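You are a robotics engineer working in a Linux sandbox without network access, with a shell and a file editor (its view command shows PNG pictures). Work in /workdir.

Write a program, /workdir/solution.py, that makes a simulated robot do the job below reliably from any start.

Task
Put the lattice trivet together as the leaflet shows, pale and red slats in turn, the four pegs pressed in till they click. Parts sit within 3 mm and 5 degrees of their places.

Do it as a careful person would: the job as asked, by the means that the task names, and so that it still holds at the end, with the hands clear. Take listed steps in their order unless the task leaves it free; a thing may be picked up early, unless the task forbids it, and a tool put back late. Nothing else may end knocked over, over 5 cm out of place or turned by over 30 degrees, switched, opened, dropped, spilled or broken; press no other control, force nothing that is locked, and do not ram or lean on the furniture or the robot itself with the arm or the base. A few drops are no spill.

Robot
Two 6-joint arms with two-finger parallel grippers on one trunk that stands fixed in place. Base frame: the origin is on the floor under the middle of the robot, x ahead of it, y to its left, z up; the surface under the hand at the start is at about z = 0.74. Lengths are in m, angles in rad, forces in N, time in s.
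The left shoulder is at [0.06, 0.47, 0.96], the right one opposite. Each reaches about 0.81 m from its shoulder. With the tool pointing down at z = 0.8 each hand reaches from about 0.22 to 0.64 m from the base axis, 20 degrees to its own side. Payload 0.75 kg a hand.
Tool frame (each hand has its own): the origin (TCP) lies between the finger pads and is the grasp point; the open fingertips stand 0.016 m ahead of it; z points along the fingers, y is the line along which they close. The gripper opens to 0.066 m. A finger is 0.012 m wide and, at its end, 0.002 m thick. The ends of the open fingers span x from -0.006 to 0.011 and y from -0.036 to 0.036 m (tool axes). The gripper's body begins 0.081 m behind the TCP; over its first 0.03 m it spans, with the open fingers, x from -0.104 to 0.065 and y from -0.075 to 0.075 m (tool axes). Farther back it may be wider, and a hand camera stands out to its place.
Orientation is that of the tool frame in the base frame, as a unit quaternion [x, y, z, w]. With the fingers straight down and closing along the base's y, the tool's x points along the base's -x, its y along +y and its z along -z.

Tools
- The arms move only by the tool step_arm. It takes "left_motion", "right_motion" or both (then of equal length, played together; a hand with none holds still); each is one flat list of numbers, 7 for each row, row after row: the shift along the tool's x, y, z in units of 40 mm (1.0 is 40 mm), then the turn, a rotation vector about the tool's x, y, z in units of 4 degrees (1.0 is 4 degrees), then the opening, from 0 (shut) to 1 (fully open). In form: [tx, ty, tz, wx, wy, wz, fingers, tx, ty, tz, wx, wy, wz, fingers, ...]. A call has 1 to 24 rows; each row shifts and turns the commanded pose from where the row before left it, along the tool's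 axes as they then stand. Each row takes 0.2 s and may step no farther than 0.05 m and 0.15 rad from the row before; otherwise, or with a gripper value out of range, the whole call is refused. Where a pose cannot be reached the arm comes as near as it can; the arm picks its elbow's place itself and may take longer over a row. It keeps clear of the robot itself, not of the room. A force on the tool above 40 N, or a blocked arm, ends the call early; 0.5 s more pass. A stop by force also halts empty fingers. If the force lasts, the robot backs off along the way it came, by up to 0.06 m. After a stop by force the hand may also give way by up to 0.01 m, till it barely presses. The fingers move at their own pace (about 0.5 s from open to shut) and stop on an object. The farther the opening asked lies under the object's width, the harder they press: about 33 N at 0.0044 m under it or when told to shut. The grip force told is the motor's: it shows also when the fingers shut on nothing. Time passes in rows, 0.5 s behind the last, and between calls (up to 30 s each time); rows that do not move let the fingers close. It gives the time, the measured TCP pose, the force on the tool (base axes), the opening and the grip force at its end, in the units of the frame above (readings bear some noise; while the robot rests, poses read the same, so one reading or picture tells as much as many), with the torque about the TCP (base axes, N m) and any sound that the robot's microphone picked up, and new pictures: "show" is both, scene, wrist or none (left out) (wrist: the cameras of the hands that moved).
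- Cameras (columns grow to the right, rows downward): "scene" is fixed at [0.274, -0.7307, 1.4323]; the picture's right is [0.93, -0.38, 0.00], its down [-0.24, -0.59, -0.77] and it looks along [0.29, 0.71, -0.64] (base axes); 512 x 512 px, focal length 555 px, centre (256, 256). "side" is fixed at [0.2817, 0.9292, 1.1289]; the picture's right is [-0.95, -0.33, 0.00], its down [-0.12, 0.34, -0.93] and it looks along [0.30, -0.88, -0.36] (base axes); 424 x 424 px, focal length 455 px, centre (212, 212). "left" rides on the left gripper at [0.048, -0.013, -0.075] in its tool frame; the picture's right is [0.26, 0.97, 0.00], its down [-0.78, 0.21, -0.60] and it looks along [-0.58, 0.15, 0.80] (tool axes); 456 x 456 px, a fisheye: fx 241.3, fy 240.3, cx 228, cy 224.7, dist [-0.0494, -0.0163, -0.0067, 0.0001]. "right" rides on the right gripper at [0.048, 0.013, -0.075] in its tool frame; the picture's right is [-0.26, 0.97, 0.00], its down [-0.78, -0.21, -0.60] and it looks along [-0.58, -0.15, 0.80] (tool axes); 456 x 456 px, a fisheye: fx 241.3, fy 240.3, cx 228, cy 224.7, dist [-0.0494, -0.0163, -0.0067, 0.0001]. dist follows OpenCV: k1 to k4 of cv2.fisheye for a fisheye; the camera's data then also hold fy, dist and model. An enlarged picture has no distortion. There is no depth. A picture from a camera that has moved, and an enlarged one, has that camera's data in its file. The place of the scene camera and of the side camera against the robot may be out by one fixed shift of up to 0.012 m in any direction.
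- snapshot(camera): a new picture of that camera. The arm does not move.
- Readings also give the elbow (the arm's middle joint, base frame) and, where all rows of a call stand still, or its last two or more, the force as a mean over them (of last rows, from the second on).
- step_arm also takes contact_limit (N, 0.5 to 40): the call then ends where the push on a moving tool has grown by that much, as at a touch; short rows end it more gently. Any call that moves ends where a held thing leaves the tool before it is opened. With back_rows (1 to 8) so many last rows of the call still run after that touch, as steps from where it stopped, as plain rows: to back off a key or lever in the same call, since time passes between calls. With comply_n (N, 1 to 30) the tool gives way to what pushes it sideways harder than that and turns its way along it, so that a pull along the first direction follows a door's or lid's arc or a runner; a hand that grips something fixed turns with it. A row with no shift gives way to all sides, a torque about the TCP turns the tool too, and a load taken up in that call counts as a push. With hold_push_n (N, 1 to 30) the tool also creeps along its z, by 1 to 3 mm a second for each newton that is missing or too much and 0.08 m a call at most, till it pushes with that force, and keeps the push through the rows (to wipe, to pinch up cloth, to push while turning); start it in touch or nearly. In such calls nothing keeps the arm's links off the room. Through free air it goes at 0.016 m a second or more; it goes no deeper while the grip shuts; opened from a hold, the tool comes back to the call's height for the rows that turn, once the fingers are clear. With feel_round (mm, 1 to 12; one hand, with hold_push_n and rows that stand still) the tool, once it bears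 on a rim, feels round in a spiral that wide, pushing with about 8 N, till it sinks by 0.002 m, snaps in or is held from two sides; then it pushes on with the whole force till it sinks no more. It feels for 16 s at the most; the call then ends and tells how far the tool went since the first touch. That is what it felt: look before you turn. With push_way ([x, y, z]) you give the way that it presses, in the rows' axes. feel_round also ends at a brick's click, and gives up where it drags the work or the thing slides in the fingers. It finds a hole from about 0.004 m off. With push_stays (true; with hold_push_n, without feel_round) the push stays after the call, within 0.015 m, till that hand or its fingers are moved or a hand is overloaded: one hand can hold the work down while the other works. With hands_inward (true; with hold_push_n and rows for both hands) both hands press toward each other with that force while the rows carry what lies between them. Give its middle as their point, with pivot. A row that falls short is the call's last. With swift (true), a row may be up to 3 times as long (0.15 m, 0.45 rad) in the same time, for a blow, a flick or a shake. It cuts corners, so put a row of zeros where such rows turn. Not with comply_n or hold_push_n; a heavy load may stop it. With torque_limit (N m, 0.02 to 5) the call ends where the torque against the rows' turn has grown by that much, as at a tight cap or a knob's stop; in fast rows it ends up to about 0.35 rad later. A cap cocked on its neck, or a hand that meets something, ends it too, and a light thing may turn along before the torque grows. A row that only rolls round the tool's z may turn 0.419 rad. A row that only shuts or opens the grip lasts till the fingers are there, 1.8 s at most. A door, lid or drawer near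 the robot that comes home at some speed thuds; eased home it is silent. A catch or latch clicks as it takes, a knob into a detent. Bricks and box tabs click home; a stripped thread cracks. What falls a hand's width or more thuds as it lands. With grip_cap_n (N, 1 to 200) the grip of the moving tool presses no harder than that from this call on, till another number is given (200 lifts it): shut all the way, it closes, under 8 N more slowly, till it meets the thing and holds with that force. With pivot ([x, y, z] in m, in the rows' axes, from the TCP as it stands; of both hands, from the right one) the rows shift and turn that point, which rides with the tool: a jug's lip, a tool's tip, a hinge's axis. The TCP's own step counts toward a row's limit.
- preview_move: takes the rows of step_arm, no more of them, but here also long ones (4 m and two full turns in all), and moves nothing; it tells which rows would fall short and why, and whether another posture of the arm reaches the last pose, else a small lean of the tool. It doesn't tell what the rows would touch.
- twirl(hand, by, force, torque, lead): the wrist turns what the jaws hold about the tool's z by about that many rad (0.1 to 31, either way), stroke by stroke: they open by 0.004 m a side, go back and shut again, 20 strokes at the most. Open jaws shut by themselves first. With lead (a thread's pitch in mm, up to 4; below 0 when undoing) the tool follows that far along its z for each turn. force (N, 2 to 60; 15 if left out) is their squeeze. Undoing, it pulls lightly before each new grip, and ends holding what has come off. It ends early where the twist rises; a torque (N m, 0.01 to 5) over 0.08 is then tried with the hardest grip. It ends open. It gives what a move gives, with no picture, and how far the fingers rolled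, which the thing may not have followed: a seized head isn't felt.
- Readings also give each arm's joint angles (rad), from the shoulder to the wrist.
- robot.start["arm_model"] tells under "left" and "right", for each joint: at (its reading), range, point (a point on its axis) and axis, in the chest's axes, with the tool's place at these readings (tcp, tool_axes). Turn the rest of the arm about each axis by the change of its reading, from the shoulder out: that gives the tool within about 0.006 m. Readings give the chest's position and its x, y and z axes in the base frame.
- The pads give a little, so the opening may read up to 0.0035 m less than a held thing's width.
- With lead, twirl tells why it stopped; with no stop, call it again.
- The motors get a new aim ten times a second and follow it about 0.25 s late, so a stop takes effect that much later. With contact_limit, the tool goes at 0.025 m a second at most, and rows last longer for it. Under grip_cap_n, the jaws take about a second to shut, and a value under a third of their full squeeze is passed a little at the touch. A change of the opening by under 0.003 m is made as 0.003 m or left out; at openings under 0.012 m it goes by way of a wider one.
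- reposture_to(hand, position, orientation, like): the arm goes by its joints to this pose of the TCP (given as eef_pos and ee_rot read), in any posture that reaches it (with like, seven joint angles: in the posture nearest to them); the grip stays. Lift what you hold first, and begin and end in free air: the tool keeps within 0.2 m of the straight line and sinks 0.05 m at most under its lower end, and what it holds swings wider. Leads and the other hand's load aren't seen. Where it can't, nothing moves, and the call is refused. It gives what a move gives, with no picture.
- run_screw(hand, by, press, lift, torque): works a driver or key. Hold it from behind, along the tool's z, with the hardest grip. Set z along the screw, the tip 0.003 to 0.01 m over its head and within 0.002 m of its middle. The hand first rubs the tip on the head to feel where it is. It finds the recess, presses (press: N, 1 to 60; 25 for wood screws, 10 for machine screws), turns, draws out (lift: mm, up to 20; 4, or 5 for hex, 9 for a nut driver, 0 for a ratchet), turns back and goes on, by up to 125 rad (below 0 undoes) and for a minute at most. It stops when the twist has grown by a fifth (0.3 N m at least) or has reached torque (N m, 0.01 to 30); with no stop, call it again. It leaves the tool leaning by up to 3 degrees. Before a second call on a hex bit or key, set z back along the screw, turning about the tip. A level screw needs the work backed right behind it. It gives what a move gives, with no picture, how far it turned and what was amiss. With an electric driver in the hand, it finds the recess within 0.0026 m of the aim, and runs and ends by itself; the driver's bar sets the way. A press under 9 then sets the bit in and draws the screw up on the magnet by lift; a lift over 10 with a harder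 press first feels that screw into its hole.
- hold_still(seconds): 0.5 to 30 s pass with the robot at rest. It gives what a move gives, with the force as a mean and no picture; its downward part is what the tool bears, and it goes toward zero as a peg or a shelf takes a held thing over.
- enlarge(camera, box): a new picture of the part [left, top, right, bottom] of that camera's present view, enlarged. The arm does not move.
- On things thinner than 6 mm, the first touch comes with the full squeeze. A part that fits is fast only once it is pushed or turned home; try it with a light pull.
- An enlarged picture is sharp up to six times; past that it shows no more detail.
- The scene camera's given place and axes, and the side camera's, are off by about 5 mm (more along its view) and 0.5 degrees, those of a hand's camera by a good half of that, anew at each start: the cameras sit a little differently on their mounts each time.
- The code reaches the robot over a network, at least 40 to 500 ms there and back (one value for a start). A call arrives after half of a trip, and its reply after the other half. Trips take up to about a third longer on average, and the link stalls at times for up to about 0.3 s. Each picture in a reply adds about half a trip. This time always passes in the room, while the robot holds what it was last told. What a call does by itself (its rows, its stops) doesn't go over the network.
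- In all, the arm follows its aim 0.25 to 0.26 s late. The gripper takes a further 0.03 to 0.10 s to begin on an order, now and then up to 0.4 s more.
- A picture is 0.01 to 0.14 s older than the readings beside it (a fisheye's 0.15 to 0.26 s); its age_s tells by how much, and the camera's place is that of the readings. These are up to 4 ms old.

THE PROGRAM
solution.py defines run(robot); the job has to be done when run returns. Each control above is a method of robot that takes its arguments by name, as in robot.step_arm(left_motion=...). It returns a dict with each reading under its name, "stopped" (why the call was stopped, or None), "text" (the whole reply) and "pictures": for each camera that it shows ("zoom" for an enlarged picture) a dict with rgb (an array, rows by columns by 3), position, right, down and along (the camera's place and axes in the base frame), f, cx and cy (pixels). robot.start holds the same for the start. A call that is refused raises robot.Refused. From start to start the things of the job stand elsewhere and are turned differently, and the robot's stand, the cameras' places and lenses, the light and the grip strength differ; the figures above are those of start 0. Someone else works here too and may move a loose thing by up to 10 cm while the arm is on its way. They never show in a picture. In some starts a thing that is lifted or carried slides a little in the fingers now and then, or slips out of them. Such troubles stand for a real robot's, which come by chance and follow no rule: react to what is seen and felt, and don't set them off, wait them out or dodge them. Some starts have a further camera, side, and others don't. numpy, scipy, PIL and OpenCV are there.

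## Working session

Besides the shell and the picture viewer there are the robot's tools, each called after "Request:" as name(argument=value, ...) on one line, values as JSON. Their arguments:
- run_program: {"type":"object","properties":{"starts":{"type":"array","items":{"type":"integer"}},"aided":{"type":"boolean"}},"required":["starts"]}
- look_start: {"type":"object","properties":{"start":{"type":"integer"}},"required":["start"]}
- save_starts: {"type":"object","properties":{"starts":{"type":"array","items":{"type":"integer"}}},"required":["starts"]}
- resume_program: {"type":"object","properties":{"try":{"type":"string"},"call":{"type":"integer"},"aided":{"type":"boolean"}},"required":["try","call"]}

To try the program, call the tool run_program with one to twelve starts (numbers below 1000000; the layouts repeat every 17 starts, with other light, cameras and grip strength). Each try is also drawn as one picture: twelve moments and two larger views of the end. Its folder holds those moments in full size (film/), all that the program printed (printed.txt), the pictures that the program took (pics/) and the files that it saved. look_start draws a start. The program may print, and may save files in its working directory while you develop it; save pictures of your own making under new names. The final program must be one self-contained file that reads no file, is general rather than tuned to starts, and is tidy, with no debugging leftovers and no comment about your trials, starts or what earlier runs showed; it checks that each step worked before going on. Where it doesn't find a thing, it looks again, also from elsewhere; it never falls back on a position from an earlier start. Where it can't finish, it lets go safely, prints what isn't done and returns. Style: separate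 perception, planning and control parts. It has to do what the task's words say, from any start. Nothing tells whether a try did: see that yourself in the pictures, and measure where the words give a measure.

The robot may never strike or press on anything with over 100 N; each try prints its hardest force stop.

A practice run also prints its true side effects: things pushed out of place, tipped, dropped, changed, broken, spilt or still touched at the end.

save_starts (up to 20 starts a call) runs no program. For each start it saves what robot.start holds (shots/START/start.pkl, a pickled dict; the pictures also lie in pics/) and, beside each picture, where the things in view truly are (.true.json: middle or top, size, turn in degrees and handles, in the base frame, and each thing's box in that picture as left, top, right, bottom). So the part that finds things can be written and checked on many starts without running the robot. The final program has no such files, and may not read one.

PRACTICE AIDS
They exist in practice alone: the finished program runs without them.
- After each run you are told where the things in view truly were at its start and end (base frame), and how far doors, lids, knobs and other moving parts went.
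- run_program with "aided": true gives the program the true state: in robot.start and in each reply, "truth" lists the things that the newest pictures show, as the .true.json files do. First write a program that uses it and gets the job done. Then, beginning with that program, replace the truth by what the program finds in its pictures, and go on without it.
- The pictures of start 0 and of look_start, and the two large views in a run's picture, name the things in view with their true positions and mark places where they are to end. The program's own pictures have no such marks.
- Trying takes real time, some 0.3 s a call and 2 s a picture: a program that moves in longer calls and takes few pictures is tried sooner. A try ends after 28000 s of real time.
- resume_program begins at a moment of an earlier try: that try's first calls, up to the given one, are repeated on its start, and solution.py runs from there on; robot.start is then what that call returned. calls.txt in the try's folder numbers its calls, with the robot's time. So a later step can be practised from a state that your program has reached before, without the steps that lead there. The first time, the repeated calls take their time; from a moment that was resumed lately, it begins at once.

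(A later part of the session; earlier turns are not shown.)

```bash
cd /workdir; cat src/p3_calib.py; sed -n 1,300p src/p4_plan.py
```

```text
# =============================================================================
# Perception: calibrating the arms
# =============================================================================

def locate_camera(arm, pictures):
    """The camera's pose in the tool frame, from the open fingertips in its pictures."""
    blend = Picture(arm, dict(pictures[0].data, rgb=np.median([picture.rgb for picture in pictures], 0)))
    blend.usable[:] = 1
    camera = arm.mount[:3, 3]
    guess = Thing(Fingertips(arm.gap, camera), arm.tool @ shift(camera))
    tips = fit_edges([blend], guess, 9, (0.004,) * 6)
    return shift(camera) @ inverse(tips.pose) @ blend.pose if tips.score > 0.6 else arm.mount


class Sighting:
    """The frame as one picture showed it, while it stood at its stay'th place."""

    JOINT_DOUBT = 0.001

    def __init__(self, picture, frame, stay):
        self.arm, self.joints, self.stay = picture.arm, picture.joints, stay
        self.in_camera = inverse(picture.pose) @ frame.pose
        tools = self.arm.kinematics.tool(self.joints + self.JOINT_DOUBT * np.eye(6))
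        swings = twist_of(inverse(frame.pose) @ tools @ self.arm.mount @ self.in_camera)
        covariance = 2 * np.linalg.inv(frame.information + np.eye(6)) + swings.T @ swings + 2e-8 * np.eye(6)
        self.weight = np.linalg.cholesky(np.linalg.inv(covariance)).T

    @property
    def pose(self):
        return self.arm.kinematics.tool(self.joints) @ self.arm.mount @ self.in_camera


def solve_calibration(arms, sightings, stays):
    """The arms' corrected kinematics, the frame's last place, and how far each sighting can be trusted."""
    doubt = np.array([15, 8, 8, 50, 30, 30, 4, 5, 4, 4, 2, 1.5, 4, 4, 4, 1, 1, 1.5]) * 1e-3
    stay_of = np.unique(stays, return_inverse=True)[1]
    arm_of = np.array([arms.index(sighting.arm) for sighting in sightings])
    joints, in_camera, weights = [np.array([getattr(sighting, name) for sighting in sightings])
                                  for name in ("joints", "in_camera", "weight")]

    def unpack(values):
        models = [Kinematics(arm.side, part * doubt) for arm, part in zip(arms, values[:36].reshape(2, 18))]
        x, y, yaw = values[36:].reshape(-1, 3).T
        return models, flat_pose(x, y, TABLE + FRAME_HEIGHT, yaw)

    def misfits(values):
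        models, places = unpack(values)
        cameras = np.zeros((len(sightings), 4, 4))
        for i, arm in enumerate(arms):
            cameras[arm_of == i] = models[i].tool(joints[arm_of == i]) @ arm.mount
        return (weights @ twist_of(inverse(places[stay_of]) @ cameras @ in_camera)[..., None])[..., 0]

    def residuals(values, trust):
        return np.r_[(misfits(values) * trust[:, None]).ravel(), values[:36]]

    lasts = {stay: sighting.pose for stay, sighting in zip(stay_of, sightings)}
    values = np.r_[np.zeros(36), np.ravel([[*where[:2, 3], yaw_of(where)] for where in lasts.values()])]
    trust = np.ones(len(sightings))
    for limit in (30, 10, 5, 4):
        values = least_squares(residuals, values, args=(trust,), loss="soft_l1", f_scale=2, x_scale="jac",
                               max_nfev=8).x
        trust = 1 / (1 + (norm(misfits(values)) / limit) ** 4)
    models, places = unpack(values)
    return models, places[-1], 1 / (1 + (norm(misfits(values)) / 7) ** 4)


def calibrate(arms, sightings):
    """Corrects the arms' kinematics, allowing for one unseen move of the frame; gives its place and the trust."""
    stays = np.array([sighting.stay for sighting in sightings])
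    solution = solve_calibration(arms, sightings, stays)
    if (solution[2][stays == stays[-1]] < 0.5).sum() > 1:
        splits = [stays + (np.arange(len(stays)) >= at) for at in np.flatnonzero(stays == stays[-1])[1:]]
        other, split = max(((solve_calibration(arms, sightings, split), split) for split in splits),
                           key=lambda option: option[0][2].sum())
        if other[2].sum() > solution[2].sum() + 1.3:
            solution = other
            for sighting, stay in zip(sightings, split):
                sighting.stay = stay
    for arm, model in zip(arms, solution[0]):
        arm.kinematics = model
    return solution[1:]


# =============================================================================
# Planning: clearance, routes and views
# =============================================================================

EASY_STRETCH, FULL_STRETCH = 0.555, 0.594
DOWN = spin(Y, np.pi)


@functools.lru_cache(None)
def hand_at(millimetres):
    return Hand(millimetres * MM)


def hand_for(gap):
    return hand_at(round(gap / MM))


def clearance(points, things, margins=0.0, enough=0.02, floor=TABLE):
    """How far each set of points stays from the table and the things, up to enough."""
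    flat = points.reshape(-1, 3)
    gaps = flat[:, 2] - floor
    extents = [thing.extent + np.array([[-1], [1]]) * (enough + np.max(margins)) for thing in things]
    low = np.flatnonzero(flat[:, 2] < max((extent[1, 2] for extent in extents), default=0))
    x, y, z = np.ascontiguousarray(flat[low].T)
    for thing, ((x0, y0, _), (x1, y1, z1)) in zip(things, extents):
        near = low[(z < z1) & (x > x0) & (x < x1) & (y > y0) & (y < y1)]
        local = apply(inverse(thing.pose), flat[near])
        for box in thing.shape.boxes if len(near) else ():
            gaps[near] = np.minimum(gaps[near], box_distance(local, box))
    return np.minimum((gaps.reshape(points.shape[:-1]) - margins).min(-1), enough)


def hand_clearance(tools, gap, things, **options):
    hand = hand_for(gap)
    return clearance(apply(tools, hand.points), things, hand.margins, **options)


def strain(arm, tools):
    """How hard it is for the arm to take up tool poses; infinite where it can't."""
    costs = np.full(tools.shape[:-2], np.inf)
    able = arm.kinematics.reaches(tools, FULL_STRETCH)
    joints = arm.kinematics.joints(tools[able])
    room = np.minimum(joints - JOINT_LOW, JOINT_HIGH - joints).min(-1)
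    stretch = (arm.kinematics.stretch(tools[able]) - EASY_STRETCH) / (FULL_STRETCH - EASY_STRETCH)
    costs[able] = 2 * np.maximum(stretch, 0) ** 2 + 4 * np.maximum(0.25 - room, 0) + 0.1 * np.abs(joints[:, 3])
    return costs


def plan_route(arm, goal, things):
    """Joint postures that lead to a goal with the hand and its load clear of the things."""
    start, best = arm.joints, (-np.inf, None)
    for lift in (0, 0.1, 0.2, 0.35, 0.5):
        raised = np.array([0, -lift, 0, 0, 0, 0])
        path = np.array([start, start + raised, goal + raised, goal])
        tools = arm.kinematics.tool(np.vstack([np.linspace(a, b, n) for a, b, n in zip(path, path[1:], (5, 40, 5))]))
        room = hand_clearance(tools, arm.gap, things)
        if arm.load:
            room = np.minimum(room, clearance(apply(tools @ arm.load.pose, arm.load.shape.points), things))
        spare = (room - min(0.018, room[0] - MM, room[-1] - MM)).min()
        best = max(best, (spare, path[1:] if lift else path[-1:]), key=lambda option: option[0])
        if spare >= 0:
            break
    if best[0] < -0.01:
        raise Trouble("no free way for the arm")
    return best[1]


def plan_view(arm, points, things, distance, side=Z, screens=()):
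    """Joints from which the hand camera sees the points past the screens, as nearly as it can from one side."""
    centre = points.mean(0)
    yaw, lean, heading, aim = combinations(np.arange(18) * 20, (0, 15, 30, 45), np.arange(8) * 45, (5, 20, 35))
    turns = spin(Z, heading * DEG) @ spin(Y, lean * DEG) @ spin(Z, yaw * DEG) @ DOWN
    tools = shift(centre) @ turns @ shift(-arm.mount[:3, 3] - distance * turn(np.outer(-aim * DEG, Y)) @ Z)
    costs = strain(arm, tools)
    tools, costs = tools[costs < 2], costs[costs < 2]
    cameras, joints = tools @ arm.mount, arm.kinematics.joints(tools)
    free = arm.lens.open_pixels(arm.mount, FULL_OPENING, 6).astype(np.uint8)
    if len(tools):
        hidden = 1 - sample(free, arm.lens.project(apply(inverse(cameras), points)), cv2.INTER_NEAREST).mean(1)
        askew = np.arccos(np.clip(unit(cameras[:, :3, 3] - centre) @ side, -1, 1))
        for screen in screens:
            back, grown = inverse(screen.pose), screen.shape.boxes + np.array([[-0.004], [0.004]])
            hidden += first_hit(apply(back, centre[None])[0], apply(back, cameras[:, :3, 3]), grown) < 1
        costs = 0.3 * costs + 4 * hidden + askew + 0.03 * np.abs(joints - arm.joints).sum(1)
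    for batch in np.array_split(np.argsort(costs), 10):
        clear = batch[hand_clearance(tools[batch], FULL_OPENING, things) >= 0.02]
        if len(clear):
            return joints[clear[0]]
    return None


def view_side(bearing, slant):
    """The direction from what is looked at to the camera."""
    return turn(bearing * Z) @ turn(slant * Y) @ Z


def rest_posture(arm):
    sign = arm.kinematics.sign
    return arm.kinematics.joints(flat_pose(0.34, -sign * 0.54, 1.0, -sign * 0.25) @ DOWN)


# =============================================================================
# Planning: grasps
# =============================================================================

LENGTHWISE_COST, LENGTHWISE_WIDTH = 3.0, 0.029


class Grasps:
    """Tool poses in a shape's frame, the widths between the pads, and how poor each grasp is."""

    def __init__(self, families):
        self.poses = np.vstack([family[0] for family in families])
        self.widths, self.costs = [np.hstack([np.broadcast_to(family[i], len(family[0])) for family in families])
                                   for i in (1, 2)]


def pinch(lean, behind):
    """The tool pointing down at a lean, with the origin this far behind its fingertips."""
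    return spin(Y, lean) @ DOWN @ shift(np.multiply.outer(behind, Z) - FINGERTIP)


def pinch_top(offset, top, depth, lean):
    """The tool leaning along x, with its lowest corner this deep under the top."""
    height = top - depth + 0.006 * np.cos(lean) + FINGERTIP_HALF_WIDTH * np.abs(np.sin(lean))
    return flat_pose(offset, 0, height, 0) @ pinch(lean, 0.006)


def peg_grasps():
    """Across the head or the shaft; or from end to end where it lies."""
    lean, behind, on_shaft = combinations(np.arange(-180, 180, 6) * DEG, np.array([3, 5, 7]) * MM, (0, 1))
    poses = flat_pose(0, 0, -0.020 * on_shaft, 0) @ pinch(lean, behind)
    sound = (on_shaft == 0) | (np.abs(lean) > 55 * DEG)
    across = poses[sound], np.where(on_shaft, 0.008, 0.018)[sound], (150 * (0.007 - behind) + 0.3 * on_shaft)[sound]
    way, lean = combinations((-1, 1), np.arange(-54, 55, 12) * DEG)
    poses = shift(-0.013 * Z) @ spin(Y, -PEG_LYING) @ spin(Z, way * np.pi / 2) @ pinch(lean, 0 * lean)
    return [across, (poses, PEG.size[2], LENGTHWISE_COST)]


def bar_grasps(shape):
    """Across a bar from any of its faces."""
    face, lean, offset = combinations(np.arange(2 if shape is END_BAR else 4), np.arange(-48, 49, 6) * DEG, shape.teeth)
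    height, width = shape.size[2 - face % 2], shape.size[1 + face % 2]
    poses = spin(X, face * np.pi / 2) @ pinch_top(offset, height / 2, np.minimum(height - 0.0025, 0.013), lean)
    return [(poses, width, 1.2 * lean ** 2 + 5 * (offset / shape.size[0]) ** 2)]


def tooth_grasps(shape):
    """With the fingertips in two notches of a bar that lies on its side."""
    tooth, lean, flip = combinations(shape.teeth[1:-1], np.arange(0, 43, 6) * DEG, (0, np.pi))
    poses = pinch_top(0, 0.006, 0.009, lean) @ shift(FINGERTIP) @ spin(Z, flip) @ shift(-FINGERTIP)
    fingers = apply(poses, finger_corners(0, np.linspace(0.016, 0, 9)).reshape(-1, 3))
    inmost = np.where(fingers[..., 2] < 0.007, fingers[..., 0], np.inf).min(1)
    lying = pose(np.c_[shape.way * Z, shape.way * X, Y], np.outer(tooth, X))
    poses = lying @ shift(np.outer(shape.notch_floor + MM - inmost, X)) @ poses
    return [(poses, shape.tooth_width, LENGTHWISE_COST + 1.2 * lean ** 2 + 5 * np.abs(tooth))]


@functools.lru_cache(None)
def grasps_of(shape):
    if shape is PEG:
        return Grasps(peg_grasps())
    return Grasps(bar_grasps(shape) + ([] if shape is END_BAR else tooth_grasps(shape)))


def grasp_costs(arm, tools, widths, things, play, tight_cost=np.inf):
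    """The cost of tool poses at which the fingers stand this far open on each side; tight ones may brush things."""
    costs = np.where(tools[..., 2, 2] < -0.45, strain(arm, tools), np.inf)
    for width in np.unique(widths):
        able = np.isfinite(costs) & (widths == width)
        room = hand_clearance(tools[able], width + 2 * play, things, enough=0.005)
        costs[able] += np.select([room > 0.001, room > -0.001], [100 * (0.005 - room), tight_cost - 500 * room], np.inf)
    return costs


# =============================================================================
# Planning: from where a part lies to its place
# =============================================================================

PICK_PLAY, RELEASE_PLAY, HANDOVER_PLAY = 0.003, 0.002, 0.006
HANDOVER_COST, SLIDE_COST, TIGHT_COST, SET_DOWN_COST = 2.5, 2.5, 6.0, 9.0
MEETING_SPOT = np.array([0.36, 0, 0.89])


def release_place(scene, step):
    """Where the hand lets go of a step's part: pegs are pressed the last of their way."""
    shape, place = STEPS[step]
    return scene.frame.pose @ shift(0.009 * Z * (shape is PEG)) @ place


def fitting_options(arm, scene, steps, poses, widths):
    """For each step and way round: the part's pose, and the cost of each grasp there."""
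    places = np.array([release_place(scene, step) @ STEPS[step][0].symmetries for step in steps])
    costs = grasp_costs(arm, places[:, :, None] @ poses, widths, scene.things(), RELEASE_PLAY)
    return places, costs + hides_tip(arm, poses) * (STEPS[steps[0]][0] is PEG)


def fitting_costs(arms, scene, steps):
    """For each arm, the cost of fitting the part of one of these steps with each grasp."""
    grasps = grasps_of(STEPS[steps[0]][0])
    return {arm: fitting_options(arm, scene, steps, grasps.poses, grasps.widths)[1].min((0, 1)) for arm in arms}


def plan_fitting(arm, scene, steps):
    """The cost, the step and the pose for the part in the hand."""
    places, costs = fitting_options(arm, scene, steps, inverse(arm.load.pose)[None], arm.gap)
    best = np.unravel_index(np.argmin(costs), costs.shape)[:2]
    return costs.min(), steps[best[0]], places[best]


class Entry:
    """How a held runner or slat is worked down into a place. Lengths are in mm: along it, across it and up.

    A runner goes in with its near end first, is drawn back against that slot's end, and then lowers its far end.
    """

    RUNNER_PITCH, NEAR_END_IN = 2.2 * DEG, 17.5
    ZIGZAG = np.array([(0, 0), (1, 1), (-1, -1), (1, -1), (-1, 1), (0, 0)])
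    ROUND = np.array([(0, 1), (0, -1), (1, 0), (0.7, 0.7), (-0.7, 0.7), (-1, 0), (-0.7, -0.7), (0.7, -0.7), (0, 0)])

    def __init__(self, arm, place):
        self.runner = arm.load.shape is RUNNER
        self.basis = place @ spin(Z, np.pi * ((inverse(place) @ shift(arm.kinematics.shoulder))[0, 3] > 0))
        self.grasp = inverse(self.basis) @ place @ inverse(arm.load.pose)
        self.top = 29 if self.runner else 20

    def height(self, tool):
        return (inverse(self.basis) @ tool @ inverse(self.grasp))[2, 3] / MM

    def tools(self, offsets, heights):
        along, across = np.transpose(offsets) * MM
        heights = np.broadcast_to(heights, along.shape)
        places = flat_pose(along, across, heights * MM, 0)
        if self.runner and heights[0] > self.NEAR_END_IN:
            places = shift(2.5 * MM * X) @ places
        elif self.runner:
            places = flat_pose(along / 2 - 3 * MM, across / 2, heights * MM, across / RUNNER.size[0])
        return self.basis @ places @ spin(Y, -self.RUNNER_PITCH * self.runner * np.clip(heights / 10, 0, 1)) @ self.grasp

    def above(self, rise):
        return self.tools([(0, 0)], self.top + rise)[0]

    def descent(self, height):
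        """Tool poses that go on down from a height."""
        floor = 14 if self.runner and height > self.NEAR_END_IN else -2
        return self.tools(self.ZIGZAG * self.runner, np.linspace(height, max(height - 7, floor), len(self.ZIGZAG)))

    def shake(self, height, sway):
        """Tool poses that move the part about where it hangs."""
        return self.tools(sway * self.ROUND, height)


def plan_probes(scene, step):
    """Where to feel for a peg's hole around its place; a bar with one peg in it only swings about that."""
    if scene.peg_in(BAR_OF[step]):
        return np.outer([0, 2.8, -2.8, 1.4, -1.4, 5, -5], scene.frame.pose[:3, 0]) * MM
    return np.vstack([0 * X, turn(np.outer([0, 2, 4, 1, 3, 5], 60 * DEG * Z)) @ X * 2.8 * MM])


def hides_tip(arm, grasps):
    """Whether a peg's head hides its tip from the camera of the hand that holds it."""
    eyes = (grasps @ arm.mount)[..., :3, 3]
    return norm(eyes[..., :2]) < 0.52 * eyes[..., 2]


def plan_lookouts(helper, arm, spot, things):
    """Postures in which a helper sees what an arm holds over a spot; two for a peg whose tip that arm can't see."""
    home, across = unit((helper.kinematics.shoulder - spot) * [1, 1, 0]), unit(arm.tool[:3, 1] * [1, 1, 0])
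    blind = arm.load.shape is PEG and hides_tip(arm, inverse(arm.load.pose))
    region, postures = square(spot, max(0.05, 0.4 * arm.load.shape.size[0])), []
    for side in turn(np.outer([-0.7, 0.7], Z)) @ home if blind else [across * np.sign(across @ home)]:
        views = (plan_view(helper, region, things + arm.bulk, distance, unit(side + 0.6 * Z), arm.bulk[:2])
                 for distance in (0.26, 0.36, 0.46))
        postures += itertools.islice((joints for joints in views if joints is not None), 1)
    return postures


def plan_upright(tool, peg, tips):
    """Tool poses that stand a peg, now at a pose in the tool at another, upright with its tip at these spots."""
    tilt = np.cross(peg[:3, 2], Z)
    return shift(tips) @ pose(turn(tilt * (norm(tilt) > 1.5 * DEG))) @ shift(-tip_of(peg)) @ tool


def plan_touch(arms, spots, things):
    """The arm, and its poses in which the shut fingertips lie on these spots in turn; or None."""
    heading, lean, roll = combinations(np.arange(24) * 15 * DEG, np.arange(0, 56, 5) * DEG, np.arange(12) * 30 * DEG)
    touches = spin(Z, heading) @ spin(Y, lean) @ DOWN @ spin(Z, roll) @ shift(-FINGERTIP)
    tips = apply(touches, finger_corners(0, FINGERTIP[2:]).reshape(-1, 3))
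    tools = shift(spots[:, None] - np.outer(tips[..., 2].min(1), Z)) @ touches
    options = []
    for arm in arms:
        costs = strain(arm, tools).max(0) + 2 * lean ** 2 + 0.02 * np.abs(arm.kinematics.joints(tools[0]) - arm.joints).sum(1)
        best = np.argsort(costs)[:600]
        clear = np.minimum(*[hand_clearance(shift(rise * Z) @ tools[:, best], gap, things).min(0)
                             for rise, gap in ((0, 0), (0.04, FULL_OPENING))]) > 0.004
        options += [(costs[i], arm, tools[:, i]) for i in best[clear][:1] if np.isfinite(costs[i])]
    return min(options, key=lambda option: option[0])[1:] if options else None


def plan_press(arms, scene, step):
```

```bash
cd /workdir; sed -n 301,600p src/p4_plan.py; cat src/p5_arm.py
```

```text
    """The arm, and the pose in the frame's frame, in which its shut fingertips lie on a seated peg."""
    top = apply(scene.frame.pose @ STEPS[step][1], np.array([PEG.bounds[1, 2] * Z]))
    touch = plan_touch(arms, top, [thing for thing in scene.things() if norm(thing.position - top[0]) > 0.02])
    if not touch:
        raise Trouble("no way to press the peg")
    return touch[0], inverse(scene.frame.pose) @ touch[1][0]


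def meeting_tools(arm):
    """Poses in which an arm can hold a part out to the other one."""
    heading, lean, roll = combinations(np.arange(-60, 61, 20), np.arange(15, 91, 15), np.arange(18) * 20)
    turns = spin(Z, (heading + 90 * arm.kinematics.sign) * DEG) @ spin(Y, -lean * DEG) @ DOWN @ spin(Z, roll * DEG)
    tools = np.vstack([shift(MEETING_SPOT + rise * Z) @ turns for rise in (-0.03, 0.04)])
    costs = strain(arm, tools) + 3 * (tools[:, 2, 3] - MEETING_SPOT[2])
    return tools[costs < 0.6], costs[costs < 0.6]


def plan_handover(giver, taker, load, width, scene, onward, twice=True):
    """The cost from here on, the giver's pose, and the taker's grasp and its width."""
    shape, grasps = load.shape, grasps_of(load.shape)
    takes = (shape.symmetries[::1 + (shape is PEG), None] @ grasps.poses).reshape(-1, 4, 4)
    kinds = np.arange(len(takes)) % len(grasps.poses)
    later = np.minimum(onward[taker], onward[giver].min() + HANDOVER_COST if twice else np.inf)
    costs = (grasps.costs + later)[kinds]
    costs[((load.pose @ takes)[:, 2, 2] > 0.3) | (np.maximum(width, grasps.widths[kinds]) > LENGTHWISE_WIDTH)] = np.inf
    for gap in np.unique(grasps.widths):
        able = np.isfinite(costs) & (grasps.widths[kinds] == gap)
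        room = hand_clearance(load.pose @ takes[able], gap + 2 * HANDOVER_PLAY, [Thing(hand_for(width + 0.01), pose())],
                              enough=0.012, floor=-np.inf)
        costs[able] += np.where(room > 0.003, 60 * (0.012 - room), np.inf)
    best = np.argsort(costs)[:min(150, np.isfinite(costs).sum())]
    gives, efforts = meeting_tools(giver)
    things = scene.things()
    clear = np.minimum(hand_clearance(gives, width, things), clearance(apply(gives @ load.pose, shape.points), things))
    gives, efforts = gives[clear > 0.018], efforts[clear > 0.018]
    tools = (gives @ load.pose)[:, None] @ takes[best]
    facing = taker.kinematics.sign * tools[..., 1, 2] > 0.25
    totals = np.where(facing, costs[best] + efforts[:, None], np.inf)
    totals[facing] += np.maximum(strain(taker, tools[facing]), strain(taker, tools[facing] @ shift(-0.06 * Z)))
    for _ in range(min(8, totals.size)):
        give, take = np.unravel_index(np.argmin(totals), totals.shape)
        cost, kind = totals[give, take], kinds[best[take]]
        if not np.isfinite(cost):
            break
        if hand_clearance(tools[give, take][None], FULL_OPENING, things)[0] < 0.015:
            totals[give, take] = np.inf
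            continue
        if later[kind] < onward[taker][kind]:
            held = Thing(shape, inverse(takes[best[take]]))
            cost += plan_handover(taker, giver, held, grasps.widths[kind], scene, onward, False)[0] - later[kind]
        if np.isfinite(cost):
            return cost + HANDOVER_COST, gives[give], takes[best[take]], grasps.widths[kind]
        totals[:, kinds[best] == kind] = np.inf
    return np.inf, None, None, None


class Pick:
    """An arm's grasp of a part. The part squares up to the hold as the fingers shut from their span."""

    def __init__(self, arm, part, kind, approach, span, cost):
        grasps = grasps_of(part.shape)
        self.arm, self.part, self.kind, self.approach, self.span, self.cost = arm, part, kind, approach, span, cost
        self.load, self.width = Thing(part.shape, inverse(grasps.poses[kind])), grasps.widths[kind]

    @property
    def tool(self):
        return self.part.pose @ self.approach


def picks_of(arm, part, things):
    """The best way to take a part with each of its grasps; askew ones are for parts far away."""
    shape, grasps = part.shape, grasps_of(part.shape)
    sunk = ground(part.points, [thing for thing in things if thing.shape is BOARD]) - part.points[:, 2]
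    where = shift(sunk[sunk < 0.005].max(initial=0) * Z) @ part.pose
    slants = [(roll, 0) for roll in ((0,) if shape is PEG else (0, -8, 8, -16, 16, -24, 24))]
    if norm((part.position - arm.kinematics.shoulder)[:2]) > EASY_STRETCH:
        slants += [(0, skew) for skew in (-14, 14, -28, 28, -40, 40)]
    picks = {}
    for roll, skew in np.array(slants) * DEG:
        squared = where @ spin(X, roll) @ shape.symmetries[:, None] @ grasps.poses
        pads = shift((squared @ shift(FINGERTIP - 0.005 * Z))[..., :3, 3])
        swing = pads @ spin(Z, skew) @ inverse(pads)
        tools = swing @ squared
        spans = np.minimum(grasps.widths / np.cos(skew) + 0.025 * np.abs(np.tan(skew)), FULL_OPENING - 2 * PICK_PLAY)
        costs = grasp_costs(arm, tools, spans, things, PICK_PLAY, TIGHT_COST) + grasps.costs
        costs += 12 * abs(roll) + 4 * abs(skew) + 4 * tools[..., 2, 1] ** 2
        if skew:
            reach = np.abs(grasps.poses[:, :3] @ np.r_[FINGERTIP, 1])[:, 0] + grasps.widths / 2 * np.abs(np.tan(skew))
            costs[:, (grasps.widths > LENGTHWISE_WIDTH) | (reach > shape.size[0] / 2 - 0.007) & (shape is not PEG)] = np.inf
        able = np.isfinite(costs)
        if skew and able.any():
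            swept = apply(swing[able] @ where, shape.points)
            costs[able] += 2 * (clearance(swept, [thing for thing in things if thing.shape is not BOARD], floor=0) < 0.002)
        for kind in np.flatnonzero(able.any(0)):
            way = np.argmin(costs[:, kind])
            if kind not in picks or costs[way, kind] < picks[kind].cost:
                picks[kind] = Pick(arm, part, kind, inverse(where) @ tools[way, kind], spans[kind], costs[way, kind])
    return list(picks.values())


def plan_pick(arms, scene, steps, failed):
    """The pick that leads best to one of these steps: directly, by the other hand or by setting down; or None."""
    shape, onward = STEPS[steps[0]][0], fitting_costs(arms, scene, steps)
    picks = [pick for arm in arms for part in scene.loose if part.shape is shape
             for pick in picks_of(arm, part, scene.things(without=part))]
    if not picks:
        return None
    for pick, tool in itertools.product(picks, failed):
        miss = twist_of(inverse(tool) @ pick.tool)
        pick.cost += 2 * (norm(miss[3:]) < 0.02 and norm(miss[:3]) < 0.3)
    totals = {pick: pick.cost + min(onward[pick.arm][pick.kind], SET_DOWN_COST) for pick in picks}
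    tried = set()
    for pick in sorted(picks, key=lambda pick: pick.cost):
        hold = inverse(pick.load.pose)
        family = (pick.arm, pick.width, tuple(np.round(hold[:3, 2] * 1.5)), round(hold[0, 3] / 0.03))
        if pick.cost + HANDOVER_COST + 0.3 < min(totals.values()) and family not in tried and len(tried) < 8:
            tried.add(family)
            taker = arms[pick.arm is arms[0]]
            later = plan_handover(pick.arm, taker, pick.load, pick.width, scene, onward)[0]
            totals[pick] = min(totals[pick], pick.cost + later)
    return min(totals, key=totals.get)


def plan_slide(arms, scene, part, cost):
    """An arm and its poses that press on a part and slide it to where it costs less to grip; or None."""
    things, (bottom, top) = scene.things(without=part), part.extent[:, 2]
    obstacles = [thing for thing in things if thing.extent[1, 2] > bottom + 0.004]
    slides = np.arange(9)[:, None] * 0.01 * (turn(np.outer(yaw_of(part.pose) + np.arange(24) * 15 * DEG, Z)) @ X)[:, None]
    room = clearance(part.points + slides[..., None, :], obstacles, enough=0.025, floor=0)
    free = np.logical_and.accumulate(room > min(room[0, 0], 0.004) - 5e-4, 1) & (np.arange(9) > 1)
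    slides, room = slides[free], room[free]
    away = np.min([norm(part.position + slides - arm.kinematics.shoulder) for arm in arms], 0)
    plans = []
    for slide in slides[np.argsort(10 * np.maximum(away, 0.55) - 80 * room + 4 * norm(slides))[:12]]:
        picks = [pick.cost for arm in arms for pick in picks_of(arm, Thing(part.shape, shift(slide) @ part.pose), things)]
        plans.append((min(picks, default=20) + 0.1 * len(plans), slide))
    plans = sorted((plan for plan in plans if plan[0] + SLIDE_COST < cost), key=lambda plan: plan[0])
    for (_, slide), share in itertools.product(plans[:4], (0.15, -0.15, 0.4, -0.4)):
        spot = np.r_[apply(part.pose, np.array([share * part.shape.size[0] * X]))[0, :2], top]
        touch = plan_touch(arms, spot + np.outer(np.linspace(0, 1, 4), slide + 0.004 * unit(slide)), things)
        if touch:
            return touch
    return None


def plan_set_down(arm, scene):
    """A tool pose that lays the load on a free and level spot in easy reach."""
    shape, sign = arm.load.shape, arm.kinematics.sign
    rests = spin(Y, PEG_LYING) @ shape.symmetries if shape is PEG else spin(X, np.arange(4) * np.pi / 2)
    tool = min(rests @ inverse(arm.load.pose), key=lambda tool: tool[2, 2] + abs(tool[2, 1]))
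    if tool[2, 2] > -0.6 or abs(tool[2, 1]) > 0.3:
        tool = DOWN @ shift(-arm.load.position)
    points = apply(tool @ arm.load.pose, shape.points)
    x, y, yaw = combinations(np.arange(0.24, 0.61, 0.02), -sign * np.arange(0, 0.5, 0.02), np.arange(24) * 15 * DEG)
    under = apply(flat_pose(x, y, 0, yaw), box_points([points.min(0) * [1, 1, 0], points.max(0) * [1, 1, 0]], 0.02))
    room = room_at(room_map(scene.table, [thing for thing in scene.things() if thing.shape is not BOARD]), as_complex(under))
    heights = ground(under, scene.fixtures)
    free = (room.min(1) > 0.012) & (np.ptp(heights, axis=1) < MM)
    lowest = min(points[:, 2].min() - 0.0015, hand_clearance(tool[None], arm.gap + 0.008, [], floor=0)[0] - 0.0015)
    tools = flat_pose(x, y, heights[:, 0] - lowest, yaw)[free] @ tool
    away = as_complex(tools[:, :3, 3] - arm.kinematics.shoulder)
    costs = grasp_costs(arm, tools, arm.gap, scene.things(), 0) + 15 * np.maximum(0.07 - room[free].min(1), 0)
    costs += 3 * np.abs(np.abs(away) - 0.42) + 0.5 * np.abs(np.sin(yaw[free] - np.angle(away)))
    if not np.isfinite(costs).any():
        raise Trouble(f"no room to set the {shape.name} down")
    return tools[np.argmin(costs)]


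# =============================================================================
# Planning: dragging the frame into both arms' reach
# =============================================================================
# Places on the table are complex numbers here, headings complex numbers of length one.

STROKE_STEP, STROKE_COST = 0.012, 0.6
FRICTION_RADIUS = 0.13
WALL_GRIPS = np.array([complex(x, y) for x in np.linspace(-0.1, 0.1, 7) for y in (-0.080, 0.080)])


def as_complex(points):
    return points[..., 0] + 1j * points[..., 1]


def lean_strain(arm, spots, axes, leans):
    """A quick guess of the cost to work at spots with the hand leaning along axes."""
    home = as_complex(arm.kinematics.shoulder) - spots
    along = np.abs(home if axes is None else (home * axes.conj()).real)
    costs = []
    for lean in np.array(leans) * DEG:
        back, drop = HAND * np.sin(lean), HAND * (1 - np.cos(lean))
        stretch = np.sqrt(np.abs(home) ** 2 - 2 * back * along + back ** 2 + drop ** 2)
        over = np.maximum(stretch - EASY_STRETCH, 0) / (FULL_STRETCH - EASY_STRETCH)
        costs.append(2 * over * np.minimum(over, 1) + 1.2 * lean ** 2)
    return np.min(costs, 0)


def awkwardness(arms, spots, headings, steps):
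    """How hard these steps are with the frame at these spots and headings."""
    total = 0
    for shape, place in steps:
        axes, leans = (None, (0, 25, 42)) if shape is PEG else (headings * as_complex(place[:3, 0]), (6, 20, 34))
        places = spots + headings * as_complex(place[:3, 3])
        costs = [lean_strain(arm, places, axes, leans) for arm in arms]
        by_hand = {"runner": (0, 1.5), "end bar": (0, 0), "peg": (0, 0)}.get(shape.name, (1.5, 0))
        total = total + np.minimum(costs[0] + by_hand[0], costs[1] + by_hand[1])
        total = total + 15 * np.maximum(TRUNK.extent[1, 0] + 0.075 - places.real, 0) * (shape is PEG)
    return total


def room_map(table, things):
    """How far each cell of the map lies from the things and the table's edge."""
    return cv2.distanceTransform(np.uint8(table & ~footprints(things)), cv2.DIST_L2, 5) * MAP_CELL


def room_at(room, spots):
    cells = (spots - complex(*MAP_CORNER)) / MAP_CELL + (0.5 + 0.5j)
    return room[np.clip(cells.real.astype(int), 0, MAP_SHAPE[0] - 1), np.clip(cells.imag.astype(int), 0, MAP_SHAPE[1] - 1)]


def strokes_from(arms, spot, heading, room):
    """Every straight pull at the frame's wall that is free: its grip, its way and its effort."""
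    outline = np.unique(as_complex(box_points(FRAME.bounds, 0.02)))
    outline = outline[(np.abs(outline.real) > 0.144) | (np.abs(outline.imag) > 0.084)]
    least = min(0.008, room_at(room, spot + heading * outline).min())
    grips, pulls = combinations(WALL_GRIPS, STROKE_STEP * np.exp(1j * np.arange(24) * 15 * DEG))
    headings = np.full((len(grips), 1), heading)
    for _ in range(16):
        swing = ((headings[:, -1] * grips).conj() * pulls).imag / (FRICTION_RADIUS ** 2 + np.abs(grips) ** 2)
        headings = np.c_[headings, headings[:, -1] * np.exp(1j * swing)]
    hands = (spot + heading * grips)[:, None] + np.outer(pulls, np.arange(17))
    spots = hands - headings * grips[:, None]
    efforts = np.min([np.maximum.accumulate(lean_strain(arm, hands, headings, (0, 15, 30)), 1) for arm in arms], 0)
    gaps = room_at(room, spots[..., None] + headings[..., None] * outline).min(-1)
    free = np.logical_and.accumulate((gaps >= least) & (efforts < 1.6), 1)
    stroke, length = np.nonzero(free[:, 2:])
    length += 2
    efforts = 0.3 * efforts[stroke, length] + 40 * np.maximum(0.02 - gaps[stroke, length], 0) ** 1.2
    ways = [(grips[i], spots[i, :n + 1], headings[i, :n + 1]) for i, n in zip(stroke, length)]
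    return ways, spots[stroke, length], headings[stroke, length], efforts


def plan_drags(arms, place, steps, room):
    """Series of up to three strokes with what they cost, best first; one is to leave the frame be."""
    spot, heading = as_complex(place[:3, 3]), as_complex(place[:3, 0])
    plans = [(awkwardness(arms, np.array([spot]), np.array([heading]), steps)[0], [])]
    beam = [(0, [], spot, heading)]
    for _ in range(3):
        grown = {}
        for spent, strokes, spot, heading in beam:
            ways, spots, headings, efforts = strokes_from(arms, spot, heading, room)
            costs = spent + STROKE_COST + efforts + awkwardness(arms, spots, headings, steps)
            for i in np.argsort(costs)[:400]:
                cell = (np.round(spots[i] / 0.02), round(np.angle(headings[i] ** 2) / (16 * DEG)))
                if costs[i] < grown.get(cell, [np.inf])[0]:
                    grown[cell] = (costs[i], spent + STROKE_COST + efforts[i], strokes + [ways[i]], spots[i], headings[i])
        best = sorted(grown.values(), key=lambda entry: entry[0])[:24]
        plans += [(entry[0], entry[2]) for entry in best]
        beam = [entry[1:] for entry in best]
    return sorted(plans, key=lambda plan: plan[0])


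def stroke_places(stroke):
    _, spots, headings = stroke
    return flat_pose(spots.real, spots.imag, TABLE + FRAME_HEIGHT, np.angle(headings))


def plan_stroke(arms, stroke, scene):
    """The arm and its tool poses for a stroke, or None."""
    places, grip = stroke_places(stroke), stroke[0]
    flips, leans = combinations((0, np.pi), np.arange(-36, 37, 6) * DEG)
    grasps = flat_pose(grip.real, grip.imag, 0, flips) @ pinch_top(0, 0, 0.015, leans)
    tools = places @ grasps[:, None]
    options = []
    for arm in arms:
        costs = grasp_costs(arm, tools, 0.010, scene.things(without=scene.frame, fitted=False), 0.003).max(1)
        costs += grasp_costs(arm, tools[:, 0], 0.010, scene.things(), 0.003) + leans ** 2
        costs[np.ptp(arm.kinematics.joints(tools), axis=1).max(1) > 2.5] = np.inf
        options.append((costs.min(), arm, tools[np.argmin(costs)]))
    cost, arm, tools = min(options, key=lambda option: option[0])
    return (arm, tools) if np.isfinite(cost) else None
# =============================================================================
# Control: one arm
# =============================================================================

FAST, SLOW = 0.04, 0.002
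EMPTY_GAP = 0.004


class Link:
    """The robot, and the readings that it gave last."""

    def __init__(self, robot):
        self.robot, self.reply = robot, robot.start

    def call(self, control, **arguments):
        try:
            self.reply = {**self.reply, **getattr(self.robot, control)(**arguments)}
        except self.robot.Refused as refusal:
            raise Trouble(f"{control} was refused: {refusal}") from None
        return self.reply

    def heard(self, sound):
        return any(line.startswith("heard") and sound in line for line in self.reply["text"].splitlines())


class Arm:
    """Moves one arm to true poses, making up for its joints' offsets, sag and friction."""

    FRICTION = np.array([2.4, 5.8, 6.3, 2.2, 2.9, 2.8]) * 1e-3
    SLACK = np.array([0.5, 1.5, 1.5, 1.5, 2.0, 1.5]) * 1e-3
    COMPLIANCE = np.array([3.2, 3.2, 3.2, 15, 15, 15]) * 1e-3
    ROW_SHIFT, ROW_TURN, MOST_ROWS = 0.04, 4 * DEG, 24

    def __init__(self, link, side):
        self.link, self.side = link, side
        self.nominal = self.kinematics = Kinematics(side)
        self.lens = Lens(link.reply["pictures"][side])
        self.mount = inverse(self.read_tool) @ camera_pose(link.reply["pictures"][side])
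        self.command = self.aim = self.joints
        self.ways = np.zeros(6)
        self.reset_trim()
        self.opening = 1.0
        self.load = self.table_colour = None

    def reading(self, name):
        return np.array(self.link.reply[f"{self.side}_{name}"])

    @property
    def read_tool(self):
        return pose(Rotation.from_quat(self.reading("ee_rot")).as_matrix(), self.reading("eef_pos"))

    @property
    def joints(self):
        return self.nominal.joints(self.read_tool)

    @property
    def tool(self):
        return self.kinematics.tool(self.joints)

    @property
    def gap(self):
        return float(self.reading("finger_gap"))

    @property
    def force(self):
        return self.reading("wrist_force")

    @property
    def held(self):
        """The load in the base frame."""
        return Thing(self.load.shape, self.tool @ self.load.pose)

    @property
    def bulk(self):
        """The hand, the forearm and the load, as things in the other arm's way."""
        forearm = self.kinematics.links(self.joints)[0] @ spin(Y, self.joints[2])
        return [Thing(hand_for(self.gap), self.tool), Thing(FOREARM_BULK, forearm)] + ([self.held] if self.load else [])

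    def picture(self, calibrated=True):
        return Picture(self, self.link.call("snapshot", camera=self.side)["pictures"][self.side], calibrated)

    def close_up(self, points):
        """An enlarged picture of these points."""
        pixels = self.lens.project(apply(inverse(self.tool @ self.mount), points))
        size = int(np.clip(np.ptp(pixels, axis=0).max() + 30, 80, self.lens.size))
        corner = np.clip((pixels.min(0) + pixels.max(0) - size) / 2, 0, self.lens.size - size).astype(int)
        reply = self.link.call("enlarge", camera=self.side, box=np.r_[corner, corner + size].tolist())
        return Picture(self, reply["pictures"]["zoom"])

    def check_hold(self):
        if self.load and self.gap < EMPTY_GAP:
            raise Trouble(f"the {self.load.shape.name} has left the {self.side} hand")

    def reset_trim(self):
        """Forgets what was learnt about each joint's sag and friction, which change with the posture."""
        self.trim, self.trim_doubt = np.zeros((6, 2)), np.tile(np.diag([0.002, 0.0015]) ** 2, (6, 1, 1))

    def lead(self, joints):
        """How far the command has to be ahead of joints that move in their present ways."""
        load = self.kinematics.shoulder_load(joints)
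        sag = np.array([0, 0.002 + 0.0032 * load, 0.0055, 0, 0, 0])
        return self.ways * (self.FRICTION + [0, 0.002 * load, 0, 0, 0, 0] + self.trim[:, 1]) - sag + self.trim[:, 0]

    def reposture(self, command):
        """Goes by the joints to a posture in free air, if there is a way; this also makes the command known."""
        goal = self.nominal.tool(command)
        with contextlib.suppress(Trouble):
            self.link.call("reposture_to", hand=self.side, position=goal[:3, 3].tolist(),
                           orientation=Rotation.from_matrix(goal[:3, :3]).as_quat().tolist(),
                           like=np.insert(command, 2, 0).tolist())
            self.command = command
        self.check_hold()

    def lose_track(self):
        """Takes the command to lie where the arm has come to rest."""
        self.ways = np.zeros(6)
        self.reset_trim()
        self.command = self.joints + self.lead(self.joints)

    def send(self, commands, still=1, **options):
        """Plays joint commands as rows; tells whether they ran to their end."""
        poses = self.nominal.tool(np.array([self.command] + list(commands) + list(commands[-1:]) * still))
        steps = twist_of(inverse(poses[:-1]) @ poses[1:])
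        rows = np.c_[steps[:, 3:] / self.ROW_SHIFT, steps[:, :3] / self.ROW_TURN, np.full(len(steps), self.opening)]
        self.command = commands[-1]
        for batch in np.array_split(rows, -(-len(rows) // self.MOST_ROWS)):
            if self.link.call("step_arm", **{self.side + "_motion": batch.ravel().tolist()}, **options)["stopped"]:
                self.lose_track()
                self.check_hold()
                return False
        self.check_hold()
        return True

    def rows_between(self, start, end, pace):
        """Joint commands from start to end that move the tool by at most pace each."""
        tools = self.nominal.tool(np.linspace(start, end, 9))
        steps = twist_of(inverse(tools[:-1]) @ tools[1:])
        count = 8 * max(norm(steps[:, 3:]).max() / pace, norm(steps[:, :3]).max() / min(0.135, 6 * pace))
        return list(np.linspace(start, end, int(count) + 2)[1:])

    def levers(self, joints):
        """How fast the tool rises with each joint."""
        return (self.kinematics.tool(joints + MM * np.eye(6)) - self.kinematics.tool(joints))[:, 2, 3] / MM

    def follow(self, path, pace=FAST, push=0, **options):
        """Moves through true joint postures, bearing down with a push."""
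        joints, commands = self.joints, [self.command]
        windup = -push * self.COMPLIANCE * self.levers(joints)
        for goal in path:
            moving = np.abs(goal - joints) > np.where((goal - joints) * self.ways > 0, 0, self.SLACK)
            self.ways = np.where(moving, np.sign(goal - joints), self.ways)
            commands += self.rows_between(commands[-1], joints + self.lead(joints) + windup, max(pace, 2 * SLOW))[:-1]
            joints = np.where(moving, goal, joints)
            commands += self.rows_between(commands[-1], joints + self.lead(joints) + windup, pace)
        self.aim = joints
        return self.send(commands[1:], **options)

    def line(self, goal, pace=FAST / 2, **options):
        """Moves the tool straight to a pose."""
        step = twist_of(inverse(self.tool) @ goal)
        count = int(max(norm(step[3:]) / 0.015, norm(step[:3]) / 0.1)) + 1
        tools = between(self.tool, goal, np.arange(1, count + 1) / count)
        return self.follow(self.kinematics.joints(tools), pace, **options)

    def ease(self, goal):
        """Moves slowly through free air to a pose, and learns from each joint's miss; gives the tool's miss."""
        if self.line(goal, SLOW):
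            effects = np.c_[np.ones(6), self.ways]
            spreads = (self.trim_doubt @ effects[..., None])[..., 0]
            gains = spreads / ((spreads * effects).sum(1, keepdims=True) + 0.0004 ** 2)
            self.trim += gains * np.clip(self.aim - self.joints, -0.02, 0.02)[:, None]
            self.trim_doubt += 0.0005 ** 2 * np.eye(2) - gains[..., None] * spreads[:, None]
            note('   ease', (self.tool - goal)[:3, 3] * 1000, (self.joints - self.aim) * 1000, self.ways.astype(int))
        return norm((self.tool - goal)[:3, 3])

    def settle(self, goal):
        """Eases to a pose till the tool stands plumb with it."""
        for _ in range(4):
            self.ease(goal)
            if norm((self.tool - goal)[:3, 3] * [1, 1, 0.5]) < 0.8 * MM:
                break

    def bear_down(self, tool, force):
        """Presses straight down with a force, keeping the hand plumb over a tool pose."""
        goal = self.kinematics.joints(shift((self.tool - tool)[2, 3] * Z) @ tool)
        levers = self.levers(goal)
        self.ways = np.where(np.abs(levers) > 0.03, -np.sign(levers), self.ways)
        self.trim[:, 0] += 0.6 * (goal - self.joints)
        command = goal + self.lead(goal) - force * self.COMPLIANCE * levers
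        return self.send(self.rows_between(self.command, command, SLOW), still=2)

    def grip(self, gap, **options):
        """Opens or shuts the fingers towards a gap."""
        self.opening = float(np.clip(gap / FULL_OPENING, 0, 1))
        self.send([self.command], **options)
```

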